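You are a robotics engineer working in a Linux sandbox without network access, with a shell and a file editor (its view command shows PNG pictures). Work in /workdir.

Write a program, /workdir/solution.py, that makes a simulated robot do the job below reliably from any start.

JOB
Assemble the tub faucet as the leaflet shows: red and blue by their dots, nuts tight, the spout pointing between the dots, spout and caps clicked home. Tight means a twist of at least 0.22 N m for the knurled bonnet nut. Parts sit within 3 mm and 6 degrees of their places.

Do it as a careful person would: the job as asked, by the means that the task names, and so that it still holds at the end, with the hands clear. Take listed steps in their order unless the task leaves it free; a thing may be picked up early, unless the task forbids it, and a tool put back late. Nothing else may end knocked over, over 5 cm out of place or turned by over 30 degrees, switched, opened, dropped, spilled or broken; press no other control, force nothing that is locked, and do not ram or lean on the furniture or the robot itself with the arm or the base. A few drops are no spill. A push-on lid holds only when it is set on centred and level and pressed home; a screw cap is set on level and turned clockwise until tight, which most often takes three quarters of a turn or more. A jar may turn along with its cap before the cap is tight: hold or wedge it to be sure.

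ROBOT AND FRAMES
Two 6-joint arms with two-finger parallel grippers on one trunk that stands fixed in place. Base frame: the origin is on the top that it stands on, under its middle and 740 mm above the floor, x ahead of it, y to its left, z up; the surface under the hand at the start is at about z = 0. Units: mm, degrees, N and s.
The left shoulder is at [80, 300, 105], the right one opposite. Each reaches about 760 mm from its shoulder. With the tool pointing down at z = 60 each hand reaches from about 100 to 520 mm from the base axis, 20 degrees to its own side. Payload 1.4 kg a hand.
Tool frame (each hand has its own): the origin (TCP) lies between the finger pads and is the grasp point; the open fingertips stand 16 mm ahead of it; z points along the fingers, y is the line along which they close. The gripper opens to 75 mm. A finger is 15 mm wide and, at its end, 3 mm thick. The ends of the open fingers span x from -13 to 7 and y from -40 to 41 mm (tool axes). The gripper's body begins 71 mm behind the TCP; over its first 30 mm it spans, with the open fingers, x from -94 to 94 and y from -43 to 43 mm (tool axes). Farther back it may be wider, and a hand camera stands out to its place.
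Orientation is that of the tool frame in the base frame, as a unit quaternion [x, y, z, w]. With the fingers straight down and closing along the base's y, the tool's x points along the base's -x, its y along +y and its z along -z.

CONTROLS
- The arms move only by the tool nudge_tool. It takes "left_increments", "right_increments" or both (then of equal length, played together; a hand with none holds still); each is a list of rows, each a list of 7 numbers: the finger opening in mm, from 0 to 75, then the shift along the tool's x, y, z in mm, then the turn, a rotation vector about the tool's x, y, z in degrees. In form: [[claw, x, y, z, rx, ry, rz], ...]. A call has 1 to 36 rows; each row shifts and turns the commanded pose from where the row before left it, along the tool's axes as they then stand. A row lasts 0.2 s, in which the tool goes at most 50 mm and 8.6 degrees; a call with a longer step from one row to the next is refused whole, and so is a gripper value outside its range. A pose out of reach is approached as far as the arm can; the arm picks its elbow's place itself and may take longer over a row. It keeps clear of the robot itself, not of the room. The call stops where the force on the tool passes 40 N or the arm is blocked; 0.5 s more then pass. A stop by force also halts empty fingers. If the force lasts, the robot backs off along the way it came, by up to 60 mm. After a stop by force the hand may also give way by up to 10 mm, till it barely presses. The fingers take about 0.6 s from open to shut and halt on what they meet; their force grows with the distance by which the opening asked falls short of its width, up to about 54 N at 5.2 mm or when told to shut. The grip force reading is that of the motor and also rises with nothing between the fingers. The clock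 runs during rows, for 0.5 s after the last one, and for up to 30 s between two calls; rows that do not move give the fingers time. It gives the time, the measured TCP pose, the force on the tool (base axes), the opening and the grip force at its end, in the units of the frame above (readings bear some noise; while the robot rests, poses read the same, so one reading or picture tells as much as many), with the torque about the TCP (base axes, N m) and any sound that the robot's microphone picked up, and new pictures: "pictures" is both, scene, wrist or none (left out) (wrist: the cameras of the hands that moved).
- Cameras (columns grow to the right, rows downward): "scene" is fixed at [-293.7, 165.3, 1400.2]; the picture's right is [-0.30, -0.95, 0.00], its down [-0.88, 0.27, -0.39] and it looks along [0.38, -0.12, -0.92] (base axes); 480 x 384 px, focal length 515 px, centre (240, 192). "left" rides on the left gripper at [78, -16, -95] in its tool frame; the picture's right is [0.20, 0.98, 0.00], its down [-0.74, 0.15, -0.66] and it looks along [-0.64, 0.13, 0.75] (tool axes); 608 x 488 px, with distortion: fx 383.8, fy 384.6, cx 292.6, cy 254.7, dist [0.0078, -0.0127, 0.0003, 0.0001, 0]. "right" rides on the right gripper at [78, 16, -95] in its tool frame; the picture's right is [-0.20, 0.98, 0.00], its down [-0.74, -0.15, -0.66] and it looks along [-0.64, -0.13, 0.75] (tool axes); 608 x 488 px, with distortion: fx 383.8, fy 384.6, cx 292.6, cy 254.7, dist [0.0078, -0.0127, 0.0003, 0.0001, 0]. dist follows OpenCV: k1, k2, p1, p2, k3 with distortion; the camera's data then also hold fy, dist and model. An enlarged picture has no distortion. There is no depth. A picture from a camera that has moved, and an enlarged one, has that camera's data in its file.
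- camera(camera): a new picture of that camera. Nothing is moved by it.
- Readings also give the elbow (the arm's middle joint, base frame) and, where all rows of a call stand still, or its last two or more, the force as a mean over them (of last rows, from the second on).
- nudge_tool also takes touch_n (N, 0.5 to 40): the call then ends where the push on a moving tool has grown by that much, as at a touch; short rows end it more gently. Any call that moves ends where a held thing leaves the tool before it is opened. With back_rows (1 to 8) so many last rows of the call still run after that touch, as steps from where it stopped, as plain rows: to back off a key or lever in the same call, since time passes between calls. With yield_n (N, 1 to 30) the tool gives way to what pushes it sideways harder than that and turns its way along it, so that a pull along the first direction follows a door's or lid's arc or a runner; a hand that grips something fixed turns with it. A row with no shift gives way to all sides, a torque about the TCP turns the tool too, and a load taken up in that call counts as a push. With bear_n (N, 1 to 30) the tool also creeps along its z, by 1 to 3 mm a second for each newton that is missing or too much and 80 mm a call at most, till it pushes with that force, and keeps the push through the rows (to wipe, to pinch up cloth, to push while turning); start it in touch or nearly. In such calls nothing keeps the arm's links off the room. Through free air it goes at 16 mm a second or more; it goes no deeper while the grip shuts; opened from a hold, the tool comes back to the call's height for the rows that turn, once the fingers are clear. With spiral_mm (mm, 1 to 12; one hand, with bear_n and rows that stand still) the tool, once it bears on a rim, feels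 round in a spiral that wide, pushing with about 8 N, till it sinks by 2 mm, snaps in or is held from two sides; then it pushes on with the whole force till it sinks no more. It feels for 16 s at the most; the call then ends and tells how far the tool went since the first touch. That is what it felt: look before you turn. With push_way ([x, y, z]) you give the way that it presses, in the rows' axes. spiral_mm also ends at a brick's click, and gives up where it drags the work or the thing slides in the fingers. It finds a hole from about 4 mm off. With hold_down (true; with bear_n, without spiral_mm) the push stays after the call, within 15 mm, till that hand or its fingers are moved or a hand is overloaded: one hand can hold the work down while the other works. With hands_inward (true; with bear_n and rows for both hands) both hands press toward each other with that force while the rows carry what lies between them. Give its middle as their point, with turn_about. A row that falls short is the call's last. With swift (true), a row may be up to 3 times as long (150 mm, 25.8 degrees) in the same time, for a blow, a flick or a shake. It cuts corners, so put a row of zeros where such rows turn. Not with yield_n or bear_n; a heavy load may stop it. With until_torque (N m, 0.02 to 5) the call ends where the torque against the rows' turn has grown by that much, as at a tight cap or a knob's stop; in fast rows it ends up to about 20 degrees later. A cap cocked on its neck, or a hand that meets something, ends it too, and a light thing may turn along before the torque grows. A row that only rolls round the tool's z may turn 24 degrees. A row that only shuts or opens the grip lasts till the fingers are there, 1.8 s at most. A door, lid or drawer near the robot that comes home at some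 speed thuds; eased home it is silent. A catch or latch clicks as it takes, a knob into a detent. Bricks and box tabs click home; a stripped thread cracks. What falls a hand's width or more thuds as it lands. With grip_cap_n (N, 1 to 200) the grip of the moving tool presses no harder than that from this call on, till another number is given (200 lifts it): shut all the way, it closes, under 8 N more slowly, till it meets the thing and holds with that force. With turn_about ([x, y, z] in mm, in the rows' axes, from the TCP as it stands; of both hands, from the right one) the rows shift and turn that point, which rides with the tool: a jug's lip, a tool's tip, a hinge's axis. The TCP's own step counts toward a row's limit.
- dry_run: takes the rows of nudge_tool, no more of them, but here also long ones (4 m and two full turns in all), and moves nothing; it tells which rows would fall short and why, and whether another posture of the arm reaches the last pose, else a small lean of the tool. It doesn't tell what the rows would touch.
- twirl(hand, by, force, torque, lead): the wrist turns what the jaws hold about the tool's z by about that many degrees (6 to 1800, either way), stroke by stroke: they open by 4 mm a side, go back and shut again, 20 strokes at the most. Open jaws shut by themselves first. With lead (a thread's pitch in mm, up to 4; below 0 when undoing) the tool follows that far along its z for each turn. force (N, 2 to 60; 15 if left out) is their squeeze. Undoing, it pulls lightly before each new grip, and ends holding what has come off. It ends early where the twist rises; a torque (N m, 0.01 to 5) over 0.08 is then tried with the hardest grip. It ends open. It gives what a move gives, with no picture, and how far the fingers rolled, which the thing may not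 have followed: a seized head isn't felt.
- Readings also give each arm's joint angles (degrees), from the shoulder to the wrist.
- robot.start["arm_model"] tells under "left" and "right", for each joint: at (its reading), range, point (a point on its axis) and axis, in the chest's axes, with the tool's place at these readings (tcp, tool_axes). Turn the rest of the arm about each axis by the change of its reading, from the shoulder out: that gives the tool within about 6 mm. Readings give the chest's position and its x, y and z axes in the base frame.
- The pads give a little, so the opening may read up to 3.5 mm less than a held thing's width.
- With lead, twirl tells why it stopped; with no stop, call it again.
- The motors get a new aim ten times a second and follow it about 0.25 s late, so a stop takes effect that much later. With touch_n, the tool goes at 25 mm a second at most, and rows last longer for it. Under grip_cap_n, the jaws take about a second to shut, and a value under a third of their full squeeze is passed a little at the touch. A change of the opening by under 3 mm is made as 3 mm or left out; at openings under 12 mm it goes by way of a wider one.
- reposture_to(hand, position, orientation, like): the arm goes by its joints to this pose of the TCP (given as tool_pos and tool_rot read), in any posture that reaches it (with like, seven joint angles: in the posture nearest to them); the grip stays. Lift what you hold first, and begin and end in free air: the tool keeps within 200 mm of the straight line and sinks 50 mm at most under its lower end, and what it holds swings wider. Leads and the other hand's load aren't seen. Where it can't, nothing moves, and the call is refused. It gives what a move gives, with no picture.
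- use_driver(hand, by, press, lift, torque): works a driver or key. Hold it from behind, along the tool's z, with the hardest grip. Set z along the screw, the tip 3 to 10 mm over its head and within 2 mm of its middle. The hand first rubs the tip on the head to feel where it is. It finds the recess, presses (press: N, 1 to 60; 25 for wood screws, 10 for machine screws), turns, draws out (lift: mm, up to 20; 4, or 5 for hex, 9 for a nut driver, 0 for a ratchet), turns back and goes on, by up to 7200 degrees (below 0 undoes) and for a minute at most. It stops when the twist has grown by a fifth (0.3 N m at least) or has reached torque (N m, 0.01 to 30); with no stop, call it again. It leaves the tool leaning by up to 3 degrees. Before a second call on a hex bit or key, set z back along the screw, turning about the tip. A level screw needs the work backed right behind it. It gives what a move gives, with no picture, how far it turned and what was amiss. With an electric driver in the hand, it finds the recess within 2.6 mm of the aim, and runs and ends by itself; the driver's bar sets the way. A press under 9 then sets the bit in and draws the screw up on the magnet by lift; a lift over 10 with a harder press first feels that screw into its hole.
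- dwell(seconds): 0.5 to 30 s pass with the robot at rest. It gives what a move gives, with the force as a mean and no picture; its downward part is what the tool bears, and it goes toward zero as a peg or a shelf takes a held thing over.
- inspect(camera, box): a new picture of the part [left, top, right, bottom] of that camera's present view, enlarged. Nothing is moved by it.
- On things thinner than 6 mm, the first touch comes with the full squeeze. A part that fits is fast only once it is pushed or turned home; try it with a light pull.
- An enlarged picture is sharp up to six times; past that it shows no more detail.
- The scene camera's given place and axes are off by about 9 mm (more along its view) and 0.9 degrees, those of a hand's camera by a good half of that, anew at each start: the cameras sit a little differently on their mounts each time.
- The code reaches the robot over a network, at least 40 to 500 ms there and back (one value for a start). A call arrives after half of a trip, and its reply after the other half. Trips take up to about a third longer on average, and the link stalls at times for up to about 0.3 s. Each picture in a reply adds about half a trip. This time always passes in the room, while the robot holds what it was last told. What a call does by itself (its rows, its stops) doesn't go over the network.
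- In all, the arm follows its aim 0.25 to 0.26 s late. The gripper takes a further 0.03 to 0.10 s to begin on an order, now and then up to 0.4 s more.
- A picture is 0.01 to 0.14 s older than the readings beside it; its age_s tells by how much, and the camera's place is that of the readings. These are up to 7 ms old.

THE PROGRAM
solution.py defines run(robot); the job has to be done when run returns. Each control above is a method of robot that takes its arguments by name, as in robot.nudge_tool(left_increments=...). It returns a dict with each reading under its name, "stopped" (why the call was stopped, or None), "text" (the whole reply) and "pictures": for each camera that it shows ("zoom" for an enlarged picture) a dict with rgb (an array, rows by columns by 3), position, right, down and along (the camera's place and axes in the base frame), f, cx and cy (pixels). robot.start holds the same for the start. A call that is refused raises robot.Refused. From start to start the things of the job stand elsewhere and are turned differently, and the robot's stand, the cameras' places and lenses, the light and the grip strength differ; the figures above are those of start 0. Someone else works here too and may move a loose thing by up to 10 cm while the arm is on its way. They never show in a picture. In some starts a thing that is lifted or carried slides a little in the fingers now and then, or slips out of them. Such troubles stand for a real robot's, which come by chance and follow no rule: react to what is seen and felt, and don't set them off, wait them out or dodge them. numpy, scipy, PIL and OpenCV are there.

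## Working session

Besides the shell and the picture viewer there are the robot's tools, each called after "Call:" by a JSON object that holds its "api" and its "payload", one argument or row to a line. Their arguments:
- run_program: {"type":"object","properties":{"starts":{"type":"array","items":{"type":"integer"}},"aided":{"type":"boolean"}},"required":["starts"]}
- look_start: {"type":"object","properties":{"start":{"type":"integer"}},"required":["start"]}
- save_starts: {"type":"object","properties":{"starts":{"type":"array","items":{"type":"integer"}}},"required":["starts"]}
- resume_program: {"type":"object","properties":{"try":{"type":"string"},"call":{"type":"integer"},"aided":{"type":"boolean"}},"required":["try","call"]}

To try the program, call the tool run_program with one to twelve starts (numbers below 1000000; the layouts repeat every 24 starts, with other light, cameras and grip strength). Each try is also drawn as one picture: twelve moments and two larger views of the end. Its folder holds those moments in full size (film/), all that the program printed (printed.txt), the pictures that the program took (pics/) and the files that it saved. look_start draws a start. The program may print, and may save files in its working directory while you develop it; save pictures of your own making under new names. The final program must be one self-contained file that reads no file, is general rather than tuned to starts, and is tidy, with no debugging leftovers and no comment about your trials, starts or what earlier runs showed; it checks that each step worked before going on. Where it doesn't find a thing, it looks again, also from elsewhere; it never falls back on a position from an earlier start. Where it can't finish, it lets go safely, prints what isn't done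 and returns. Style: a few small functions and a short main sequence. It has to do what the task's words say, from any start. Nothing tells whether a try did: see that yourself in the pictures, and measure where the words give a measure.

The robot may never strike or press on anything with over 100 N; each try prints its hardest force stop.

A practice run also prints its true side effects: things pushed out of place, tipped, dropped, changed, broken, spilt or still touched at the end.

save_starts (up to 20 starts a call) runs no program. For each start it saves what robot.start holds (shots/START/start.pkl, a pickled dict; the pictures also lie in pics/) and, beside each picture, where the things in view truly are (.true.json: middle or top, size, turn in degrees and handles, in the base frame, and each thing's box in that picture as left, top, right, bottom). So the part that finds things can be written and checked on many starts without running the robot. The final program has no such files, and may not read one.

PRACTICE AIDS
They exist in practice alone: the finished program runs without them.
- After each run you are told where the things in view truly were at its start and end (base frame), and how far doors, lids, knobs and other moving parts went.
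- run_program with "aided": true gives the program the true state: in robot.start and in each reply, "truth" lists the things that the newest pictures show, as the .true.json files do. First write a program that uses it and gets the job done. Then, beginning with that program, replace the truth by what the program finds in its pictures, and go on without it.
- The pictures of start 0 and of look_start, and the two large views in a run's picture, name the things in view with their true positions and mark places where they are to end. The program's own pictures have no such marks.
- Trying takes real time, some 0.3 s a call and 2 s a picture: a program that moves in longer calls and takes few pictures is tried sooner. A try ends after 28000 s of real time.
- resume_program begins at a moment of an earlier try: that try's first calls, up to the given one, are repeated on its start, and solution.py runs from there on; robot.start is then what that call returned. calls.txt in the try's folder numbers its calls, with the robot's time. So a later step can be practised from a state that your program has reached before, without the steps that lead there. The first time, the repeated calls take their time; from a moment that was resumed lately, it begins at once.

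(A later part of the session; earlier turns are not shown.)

View /workdir/tmp/endv.png

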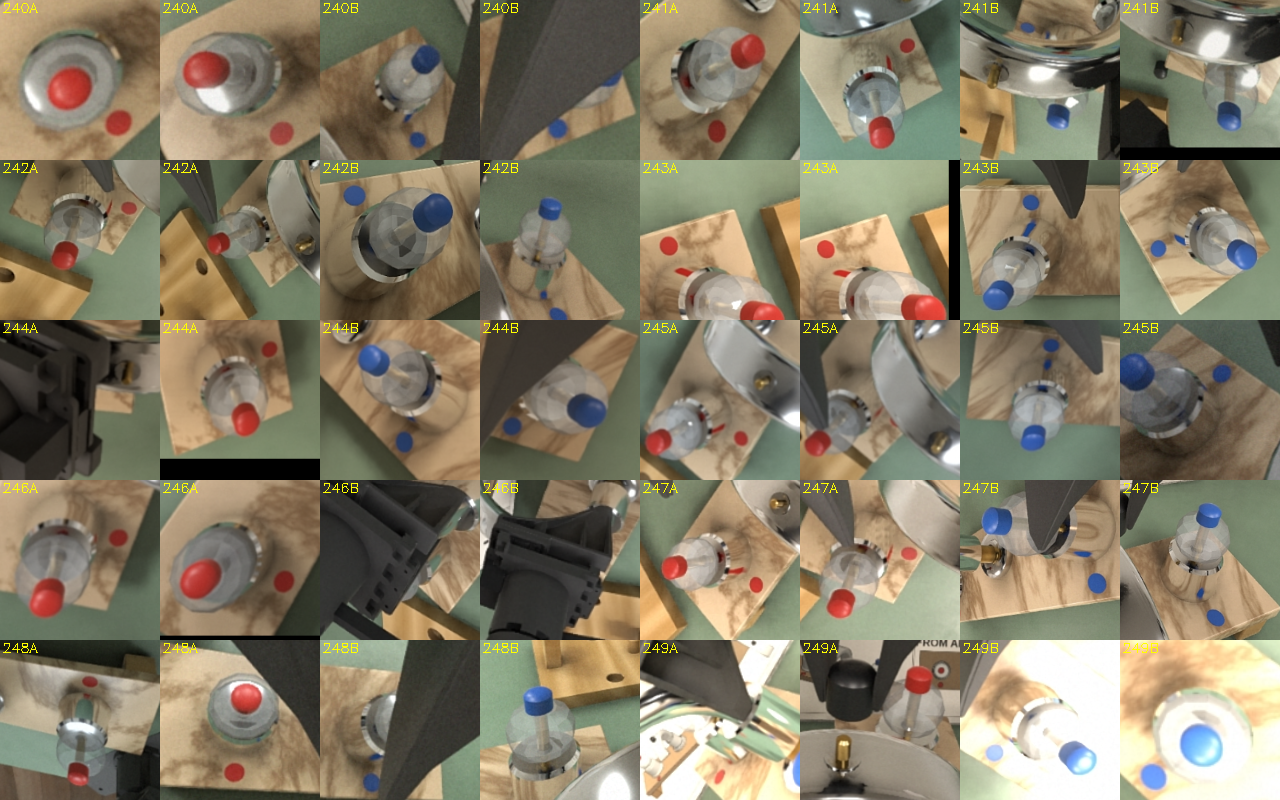

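View /workdir/tmp/m237.png

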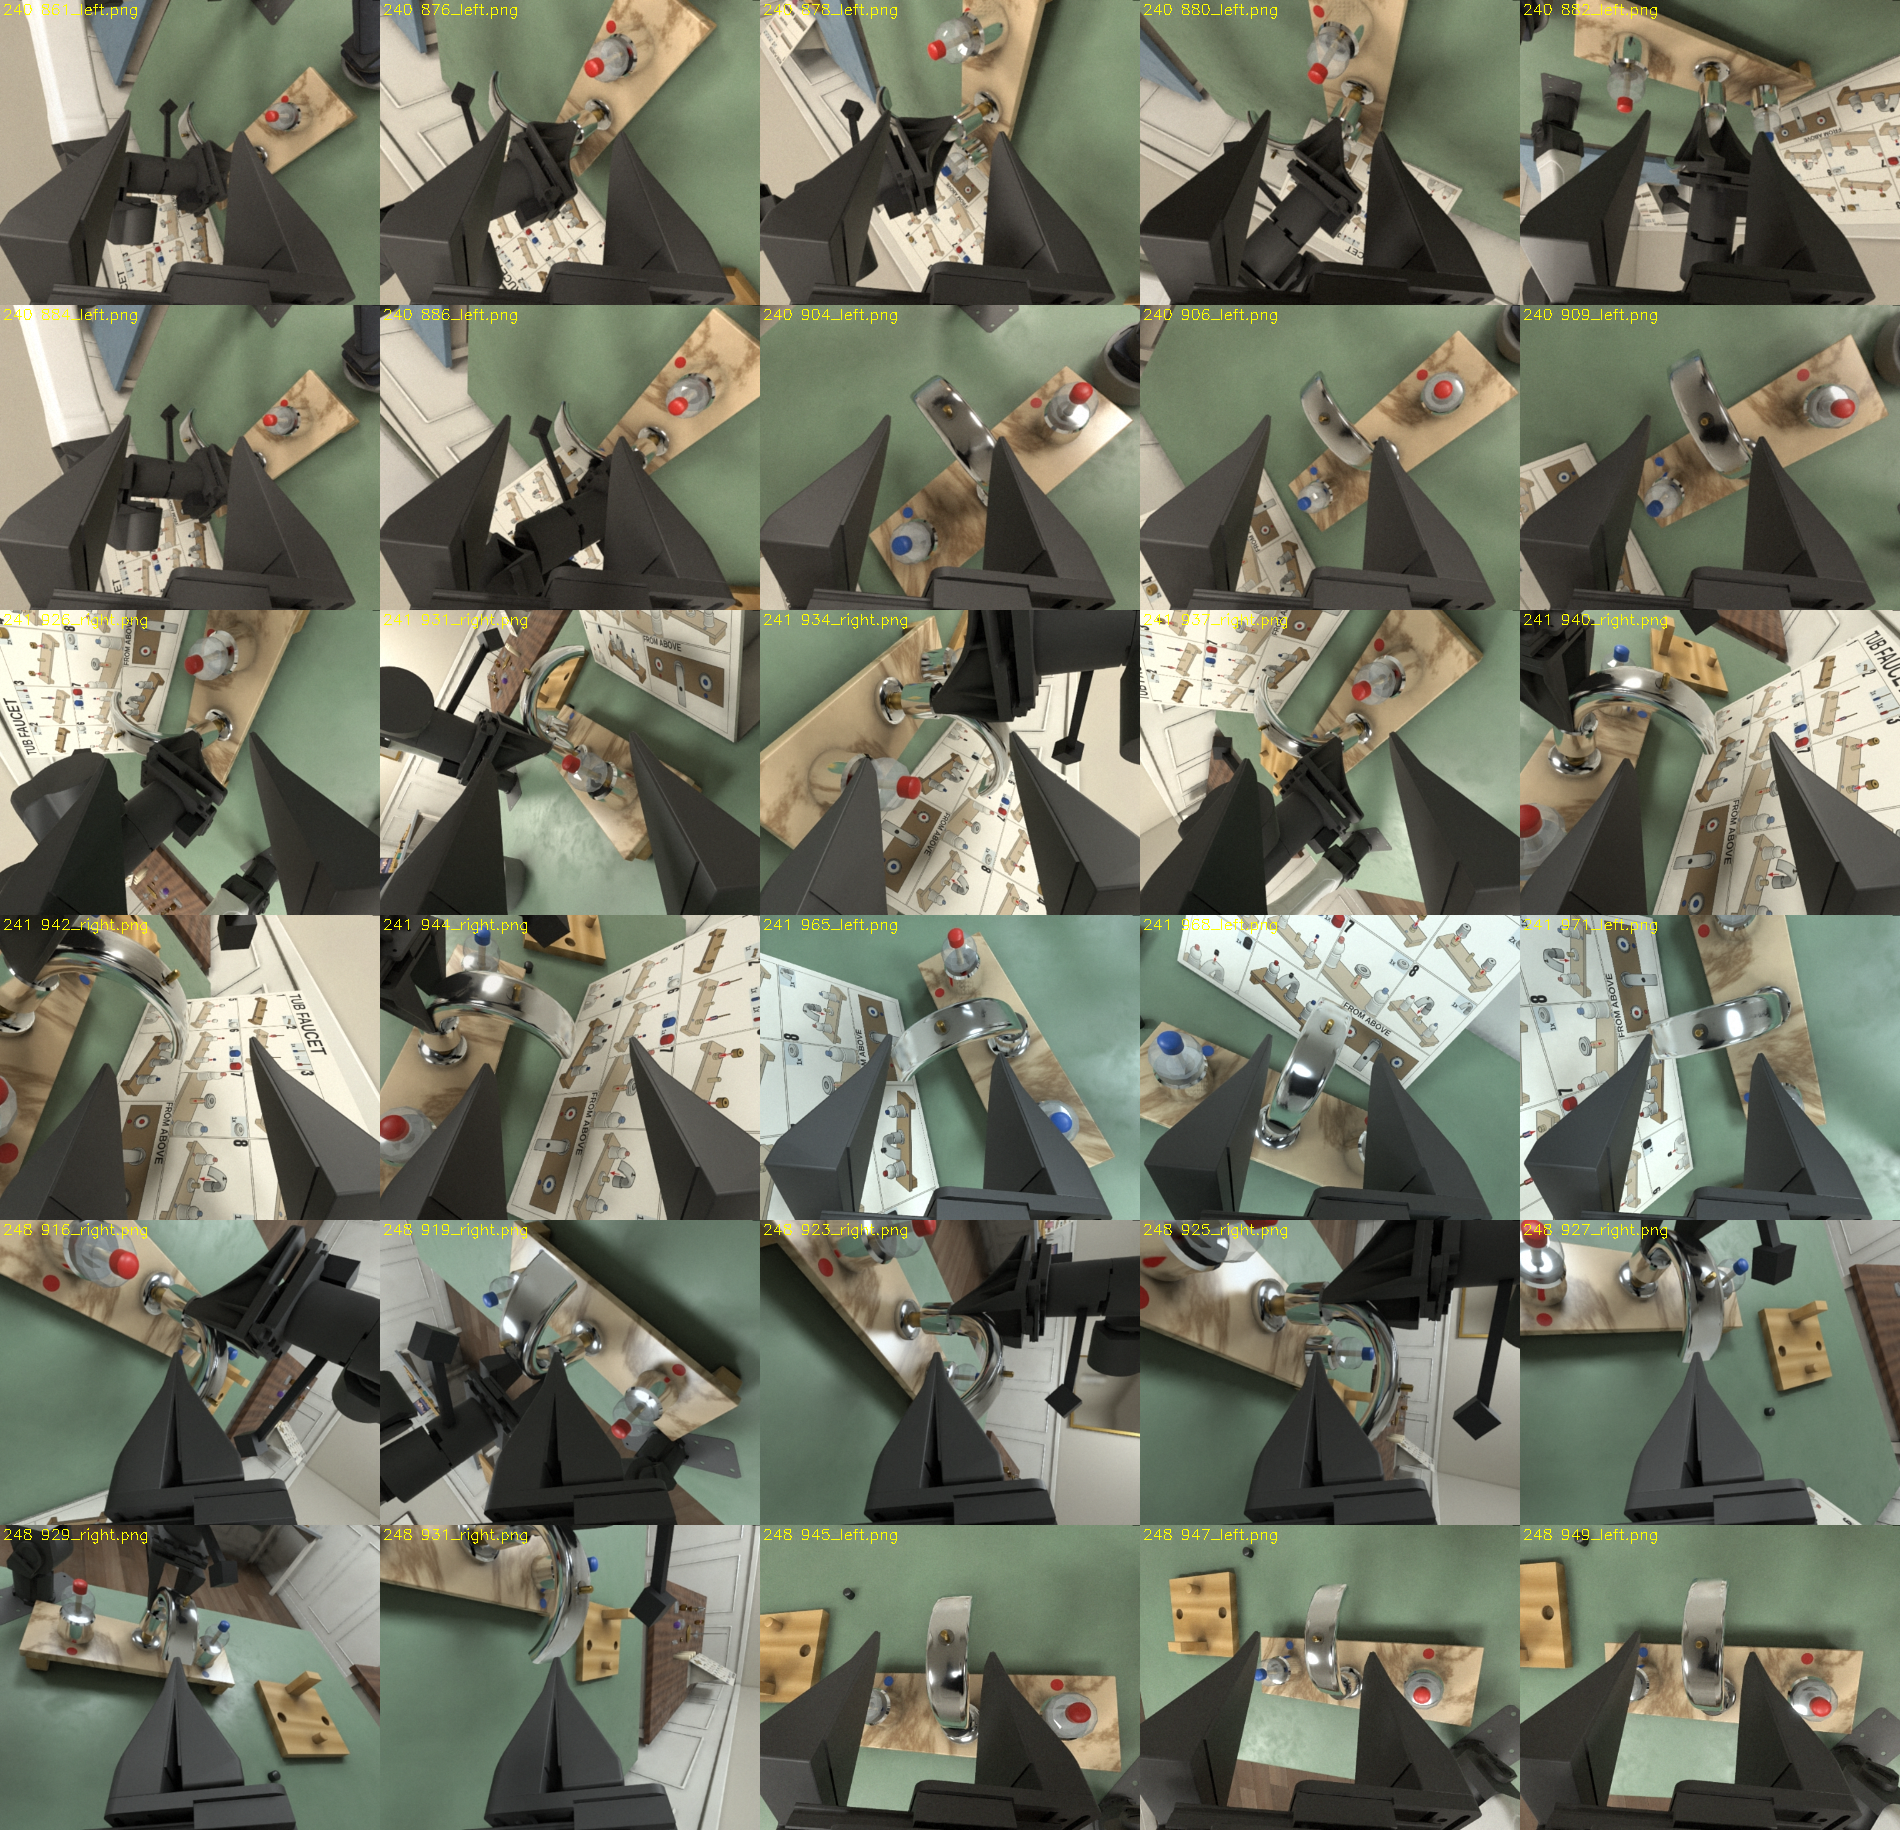

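```bash
cd /workdir && cat src/70_job.py src/80_main.py
```

```text
# ---------------------------------------------------------------- putting the parts on

# For each part: the height of its seat and of its peg's top, and how deep in the part the peg meets its hole.
FITS = {"cartridge": (50, RIM, 0), "nut": (62, 131, 17), "cover": (DECK, 131, 38), "knob": (87, 131, 0), "cap": (123, 131, 0),
        "flange": (DECK, POST_TOP, 0), "spout": (57, POST_TOP, 0), "button": (169, 177.5, 0)}
TIGHT, SLIDING, CLICKING = ("cartridge", "knob"), ("nut", "cover", "flange"), ("cap", "spout", "button")
TRIES = ((0, 0), (2.5, 0), (-2.5, 0), (0, 2.5), (0, -2.5), (5, 0), (-5, 0), (3, 3), (-3, -3), (3, -3), (-3, 3))
ASIDE = np.vstack([np.zeros(3)] + [far * HEADINGS[::2, :3, 0] for far in (10, 20, 32, 45)])


def rise_to(thing):
    """How far above its seat a part is brought."""
    low, top, _ = FITS[thing.kind]
    return top - low + 16.0


def goal_of(bench, thing):
    low = FITS[thing.kind][0]
    if thing.kind == "button":
        return bench.spout.pose @ shift((*PIN, low - FITS["spout"][0]))
    return bench.plate.pose @ shift((bench.valves[thing.colour], 0, low) if thing.colour else (*POST, low))


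def peg_of(thing):
    """The edges of what a part goes on, in the frame of the part's goal."""
    def above(kind, lowest):
        shape = SHAPES[kind] + np.r_[0, 0, FITS[kind][0], np.zeros(11)]
        return shape[shape[:, 2] > lowest]

    if thing.kind == "button":
        shape = above("spout", 163) - np.r_[PIN, np.zeros(12)]
        shape = shape[norm(shape[:, :2], axis=1) < 8]
    elif thing.kind in ("flange", "spout"):
        shape = post((0, 0))
    elif thing.kind == "cartridge":
        shape = valve((0, 0))
    else:
        shape = above("cartridge", {"nut": RIM, "cover": 80, "knob": 87, "cap": 123}[thing.kind])
    return shape - np.r_[0, 0, FITS[thing.kind][0], np.zeros(11)]


def lookout(bench, arm, seat, peg):
    """The tool pose over a seat from which the camera sees the top of the peg past the held part."""
    (view,), thing = see_round(arm), arm.held
    poses = shift(ASIDE + rise_to(thing) * UP) @ seat @ inv(thing.hold)
    top = apply(seat, peg[peg[:, 2] > peg[:, 2].max() - 12, :3][::5])
    hidden = 1 - view.shows(view.project(apply(view.tcp @ inv(poses), np.vstack([top + 5 * UP, top])))).mean(1)
    costs = effort(arm, shift(-8 * UP) @ poses, 8, gap_for(thing), bench.blocks()) / 4 + norm(ASIDE, axis=1) / 10 + 25 * hidden
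    return poses[costs.argmin()]


def hover(bench, arm, seat, peg):
    """Holds the part over its peg; returns pictures that show both."""
    thing = arm.held
    for _ in range(3):
        before = thing.hold
        go(bench, arm, shift(rise_to(thing) * UP) @ seat @ inv(before) if arm.holds_spout() else lookout(bench, arm, seat, peg))
        views = see_hold(bench, arm)
        if norm(step_between(before, thing.hold)[3:]) < 5:
            break
    return views


def sight(bench, arm, seat):
    """Returns the held part's seat as pictures of its peg show it; from one picture, the peg's height is taken as known."""
    thing, peg, found = arm.held, peg_of(arm.held), []
    views, wobble = hover(bench, arm, seat, peg), 2.5 * (thing.kind == "nut")
    for x, y in ((0, 0), (4, 0), (-4, 0), (0, 4), (0, -4)):
        freedom = (2, 2, 2 if len(views) > 1 else 0.7, wobble, wobble, 0)
        pose, agreement = fit(peg, shift((x, y, 0)) @ seat, views, freedom, (4, 2.5, 1.5, 1, 0.7))
        found.append((rating(agreement) + 0.07 * (x == y == 0), pose))
    rated, seen = best(found)
    if rated < 0.2 and in_sight(peg, seat, views) > 15 and not thing.doubted:
        thing.doubted = bench.doubt = True
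        raise Trouble(f"the peg for the {thing.name} is not seen")
    top = (0, 0, FITS[thing.kind][1] - FITS[thing.kind][0])
    return shift((apply(seen, top) - apply(seat, top)) * [1, 1, len(views) > 1] * (rated > 0.25)) @ seat


def height_over(arm, seat):
    return (arm.tcp() @ arm.held.hold)[2, 3] - seat[2, 3]


def depth_in(arm, seat):
    """How far the held part is on its peg; what the hand gives under its push is left out."""
    low, top, hollow = FITS[arm.held.kind]
    return top - low - hollow - height_over(arm, seat) - 0.12 * arm.force


def is_beside(arm, seat):
    """True if the held part's mouth is too far off the peg's axis to be on it."""
    return not is_near(arm.tcp() @ arm.held.hold @ shift(FITS[arm.held.kind][2] * UP), seat, 7)


def enter(bench, arm, seat):
    """Tries to bring the held part onto its peg; True if it is well on it."""
    thing, (low, top, hollow) = arm.held, FITS[arm.held.kind]
    mouth, entry = apply(thing.hold, (0, 0, hollow)), top - low - hollow
    forces = (7, 12, 17, 22, 27) if thing.kind in TIGHT else (7,) if np.isfinite(leverage(thing, inv(thing.hold))) else ()

    def at(height):
        return shift(height * UP) @ seat @ inv(thing.hold)

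    if height_over(arm, seat) > entry + 7:
        glide(arm, at(height_over(arm, seat)))
    glide(arm, at(entry + 5))
    trim(arm, at(entry + 3.5), mouth, 1.5)
    for depth in (1, 6) if forces else (1, 6, 8, 10):
        creep(arm, at(entry - depth), mouth)
    for force in forces:
        if depth_in(arm, seat) > 3.5 or thing.clicked or (force > 7 and depth_in(arm, seat) < 1):
            break
        bear(arm, at(height_over(arm, seat) - 1.5), mouth, -force * UP)
    if arm.force > 14 and not thing.clicked:
        bear(arm, at(height_over(arm, seat)), mouth, -6 * UP)
    if arm.holds_spout() and depth_in(arm, seat) > 3.5 and not thing.clicked:
        see_hold(bench, arm)
    return thing.clicked or depth_in(arm, seat) > 3.5 and not is_beside(arm, seat)


def thread(bench, arm, seat):
    """Brings the held part onto its peg, feeling round for it if need be; returns the seat that it has found."""
    thing, seat = arm.held, sight(bench, arm, seat)
    ahead = unit((arm.tcp() @ arm.mount - seat)[:3, 3] * [1, 1, 0])
    for forth, aside in TRIES:
        tried = shift(forth * ahead + aside * np.cross(UP, ahead)) @ seat
        if enter(bench, arm, tried):
            return tried
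        glide(arm, shift((depth_in(arm, tried) + 9) * UP) @ arm.tcp())
        see_hold(bench, arm)
    bench.doubt, thing.suspect = True, thing is not bench.spout
    raise Trouble(f"the {thing.name} does not go onto its peg")


def slide_down(arm, seat):
    """Lowers a loosely fitting part to its seat; one that cocks and sticks on the way is lifted off again."""
    thing, pose = arm.held, seat @ inv(arm.held.hold)
    glide(arm, pose, 4)
    if height_over(arm, seat) > 12:
        glide(arm, shift(rise_to(thing) * UP) @ pose)
        thing.suspect = True
        raise Trouble(f"the {thing.name} sticks on its peg")


def push_home(arm, seat):
    """Pushes the held part down its peg, ever harder where it sticks, till it clicks or stands firm on its seat."""
    thing, force, firm, lowest = arm.held, 6.0, 0, -9 if arm.holds_spout() else -5
    mouth, pose = apply(thing.hold, (0, 0, FITS[thing.kind][2])), seat @ inv(thing.hold)
    way = unit(seat[:3, 3] - apply(pose, (2, 0, 6))) if thing.kind == "spout" else -UP
    if thing.kind in SLIDING:
        slide_down(arm, seat)
    if thing.kind == "spout":
        glide(arm, shift(min(5, height_over(arm, seat)) * UP) @ pose, 4)
        trim(arm, shift(height_over(arm, seat) * UP) @ pose, mouth)
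    for count in range(40):
        before, wiggle = height_over(arm, seat), 4.0 * (force > 30) * spin(2, 135 * count)[:3, 0]
        bear(arm, shift((before - 1.5) * UP) @ pose, mouth, force * way + wiggle)
        height = height_over(arm, seat)
        firm += height < 2.5 and thing.kind not in CLICKING
        if thing.clicked or firm and (thing.kind in SLIDING or firm > 2 or height < -3):
            return
        stuck = firm or before - height < 1.0
        hardest = stuck and (arm.force > 34 or force > 50)
        if hardest and abs(height) < 5 and thing.kind not in CLICKING:
            return
        if hardest or is_beside(arm, seat) or height < lowest - 0.3 * arm.force:
            break
        force += 4.5 * bool(stuck)
    thing.suspect = True
    raise Trouble(f"the {thing.name} does not go home")


def on_peg(thing, goal, views):
    """How well the views show a part on its peg, and how far above its seat."""
    found = []
    for height in (0, 4, 8, 13, 20, 28, 36):
        pose, agreement = fit(thing.shape, shift(height * UP) @ goal, views, (2, 2, 1.5, 0, 0, 0), (3, 2, 1.5, 1))
        rated = rating(agreement) * min(hue_match(thing, pose, views) / 0.3, 1)
        found.append((rated + 0.06 * (height == 0), pose[2, 3] - goal[2, 3]))
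    return best(found)


def find_on_peg(bench, thing, goal):
    """Looks from the side whether a part has stayed on its peg."""
    thing.pose = thing.last if thing.pose is None else thing.pose
    rated, height = on_peg(thing, goal, look_at(bench, apply(goal, (0, 0, thing.height / 2)), 3, 230, 50))
    thing.pose, thing.mounted = shift(height * UP) @ goal, True
    if rated < 0.2:
        thing.lose(goal)


def put_on(bench, thing):
    """Puts a part on its peg and pushes it home; one that is on but not home is gripped anew."""
    goal, held = goal_of(bench, thing), any(arm.held for arm in bench.arms)
    if thing.clicked and thing.mounted:
        return
    if thing.mounted or thing.kind in KINDS and thing.pose is None and not held and thing.last is not None and is_near(thing.last, goal):
        find_on_peg(bench, thing, goal)
    again, seat = thing.mounted, goal
    if again and thing.kind not in CLICKING and thing.pose[2, 3] < goal[2, 3] + 2.2:
        return
    if again:
        arm, way, _ = choose(bench, thing, goal)
        take(bench, arm, thing, way)
    else:
        arm, seat = fetch(bench, thing, goal)
        seat = thread(bench, arm, seat)
    if not thing.clicked:
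        push_home(arm, seat)
    if not thing.clicked:
        check_hold(arm)
    thing.mounted = True
    let_go(arm, goal)
    if not thing.clicked and not again:
        rated, height = on_peg(thing, goal, [look(arm)])
        if rated < 0.2 or height > 3.5:
            raise Trouble(f"the {thing.name} is not seen on its seat")


def put_spout_on(bench, spout):
    """Puts the spout on, and looks from above which way it points; if that is wrong, it has to come off again."""
    put_on(bench, spout)
    goal = goal_of(bench, spout)
    views = look_at(bench, apply(goal, (*PIN, 100)), 3, 260)
    guesses = goal @ spin(2, np.arange(0, 360, 3.0))
    rated, pose = best([settle(spout, guess, views, (3, 2, 1.5, 1), (1.5, 1.5, 1, 0, 0, 2)) for guess in guesses])
    turn = step_between(goal, pose)[5] * (rated > 0.22)
    spout.pose, spout.mounted = goal @ spin(2, turn), abs(turn) < 5
    if not spout.mounted:
        raise Trouble("the spout does not point between the dots")


def stroke_for(bench, nut):
    """The arm and the tool poses, in clockwise order and 5 degrees apart, of the longest turn that the nut can be given."""
    (poses, costs), found = grips(nut), []
    for arm in bench.arms:
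        free = effort(arm, nut.pose @ poses, 12, gap_for(nut), bench.blocks()) < 11
        for row, first in zip(*np.nonzero(free & ~np.roll(free, -1, 1))):
            count = min(15, free[row, (first - np.arange(len(HEADINGS))) % len(HEADINGS)].argmin())
            found.append((count - 3 * costs[row], arm, nut.pose @ spin(2, -np.arange(0, 12 * count - 11, 5.0)) @ poses[row, first]))
    if not found:
        raise Trouble(f"no hand can turn the {nut.name}")
    return best(found)[1:]


def screw(arm, nut, poses):
    """Grips the nut and turns it through these poses; returns how far it went if it came to a stop, else None."""
    trim(arm, poses[0], apply(inv(poses[0]) @ nut.pose, (0, 0, HOLDS["nut"][1])), 1.0, 2)
    grip(arm, 0.0)
    if not is_gripped(arm, nut):
        raise Trouble(f"the fingers have missed the {nut.name}")
    for first in range(1, len(poses), 3):
        follow(arm, arm.joints_for(poses[first:first + 3]))
        nut.turned += 5 * len(poses[first:first + 3])
        if abs(arm.torque) > 0.32:
            return 5 * first


def tighten(bench, nut):
    """Turns a nut stroke by stroke, till it also stands against a fresh grip."""
    (arm, stroke), stopped = stroke_for(bench, nut), False
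    arm.opening = gap_for(nut)
    go(bench, arm, shift(12 * UP) @ stroke[0])
    glide(arm, stroke[0])
    while nut.turned < 2500:
        poses = shift(-min(nut.turned / 270, 4) * UP) @ stroke
        stop = screw(arm, nut, poses)
        relax(arm)
        grip(arm, gap_for(nut))
        if stopped and stop is not None and stop < 30:
            return glide(arm, shift(15 * UP) @ arm.tcp())
        stopped = stop is not None
        reached = norm(step_between(poses, arm.tcp())[:, 3:], axis=1).argmin()
        follow(arm, arm.joints_for(poses[reached::-1]))
    raise Trouble(f"the {nut.name} does not get tight")
# ---------------------------------------------------------------- the job


def back_off(bench, arm):
    """After a trouble: leaves a part that is on its peg there, and lifts the hand and what else it holds clear."""
    arm.resync()
    thing = arm.held
    rise = 30.0 * (clearance(arm, arm.q[None], hand_balls(arm.hand, arm.width), bench.blocks(), 40.0)[0] < 35)
    if thing and not thing.clicked and not is_gripped(arm, thing):
        thing.lose(arm.tcp() @ thing.hold)
        arm.held = None
    if arm.held:
        goal, pose = goal_of(bench, thing), arm.tcp() @ thing.hold
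        thing.mounted = thing.clicked or thing.kind not in CLICKING and is_near(pose, goal, 10) and depth_in(arm, goal) > 3.5
        if thing.mounted:
            return let_go(arm, shift(max(height_over(arm, goal), 0) * (not thing.clicked) * UP) @ goal)
        rise = rise_to(thing) - height_over(arm, goal) if is_near(pose, goal, 25) else max(rise, 60 - underside(thing, pose))
    elif arm.opening == 0:
        grip(arm, float(np.clip(arm.width + 20, 40, 75)))
    if rise > 0:
        glide(arm, shift(rise * UP) @ arm.tcp())


def attempt(bench, step, *things):
    """Tries a step till it has worked; False if it won't. Pictures that show too little end in a ValueError."""
    mishaps = (Trouble, ValueError, bench.robot.Refused)
    for count in range(7):
        try:
            if bench.doubt or count == 3 and step is not find_things:
                find_plate_again(bench)
            step(bench, *things)
            return True
        except mishaps as trouble:
            print("trouble:", trouble)
        for arm in bench.arms:
            with contextlib.suppress(*mishaps):
                back_off(bench, arm)
    return False


def retire(bench):
    """Sets down what a hand still holds, and takes both hands clear."""
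    for arm in bench.arms:
        if arm.held:
            set_down(bench, arm, None)
    for arm in sorted(bench.arms, key=lambda arm: arm.tcp()[2, 3]):
        park(bench, arm)


def run(robot):
    bench = Bench(robot)
    steps = [("find the parts", find_things)]
    for thing in bench.parts:
        steps.append((f"put the {thing.name} on", put_spout_on if thing is bench.spout else put_on, thing))
        steps += [(f"tighten the {thing.name}", tighten, thing)] * (thing.kind == "nut")
    while steps and attempt(bench, *steps[0][1:]):
        steps.pop(0)
    attempt(bench, retire)
    print("Not done: " + ", ".join(step[0] for step in steps) if steps else "The faucet is assembled.")
```

```bash
cd /workdir && cmp solution.py runs/052_start249/solution.py && echo same && grep -nE "^(import|from) " solution.py && grep -nEi "open\(|pickle|imwrite|imread|truth|debug|TODO|trial" solution.py; grep -n "print(" solution.py; grep -c "held thing left" runs/05[12]_start*/printed.txt | grep -v ":0"; cat runs/05[12]_start*/printed.txt | sed -E 's/row [0-9]+/row N/' | sort | uniq -c | sort -rn
```

```text
same
2:import contextlib
3:import itertools
4:import re
6:import cv2
7:import numpy as np
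8:from numpy.linalg import inv, norm
9:from scipy import ndimage
10:from scipy.optimize import linear_sum_assignment
11:from scipy.sparse.csgraph import dijkstra
12:from scipy.spatial.transform import Rotation
1389:            print("a look is left out:", trouble)
2213:            print("trouble:", trouble)
2238:    print("Not done: " + ", ".join(step[0] for step in steps) if steps else "The faucet is assembled.")
runs/051_start230/printed.txt:1
runs/051_start232/printed.txt:2
runs/052_start241/printed.txt:1
runs/052_start242/printed.txt:3
runs/052_start245/printed.txt:1
     20 The faucet is assembled.
      6 trouble: a move was stopped (stopped in row N (left hand): the held thing left the tool; the commanded pose is now the measured one)
      2 trouble: a move was stopped (stopped in row N (right hand): the held thing left the tool; the commanded pose is now the measured one)
      2 a look is left out: the right arm finds no free way
      1 trouble: the spout does not point between the dots
      1 trouble: the red knob is no longer where it was
      1 trouble: the red cover is no longer where it was
      1 trouble: the red cap is no longer where it was
      1 trouble: the button is no longer where it was
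      1 trouble: the blue nut is no longer where it was
      1 trouble: the blue cover is no longer where it was
      1 trouble: no hand gets hold of the red nut
      1 trouble: a place is out of the right arm's reach
      1 a look is left out: the left arm finds no free way
      1 a look is left out: a move fell short
```

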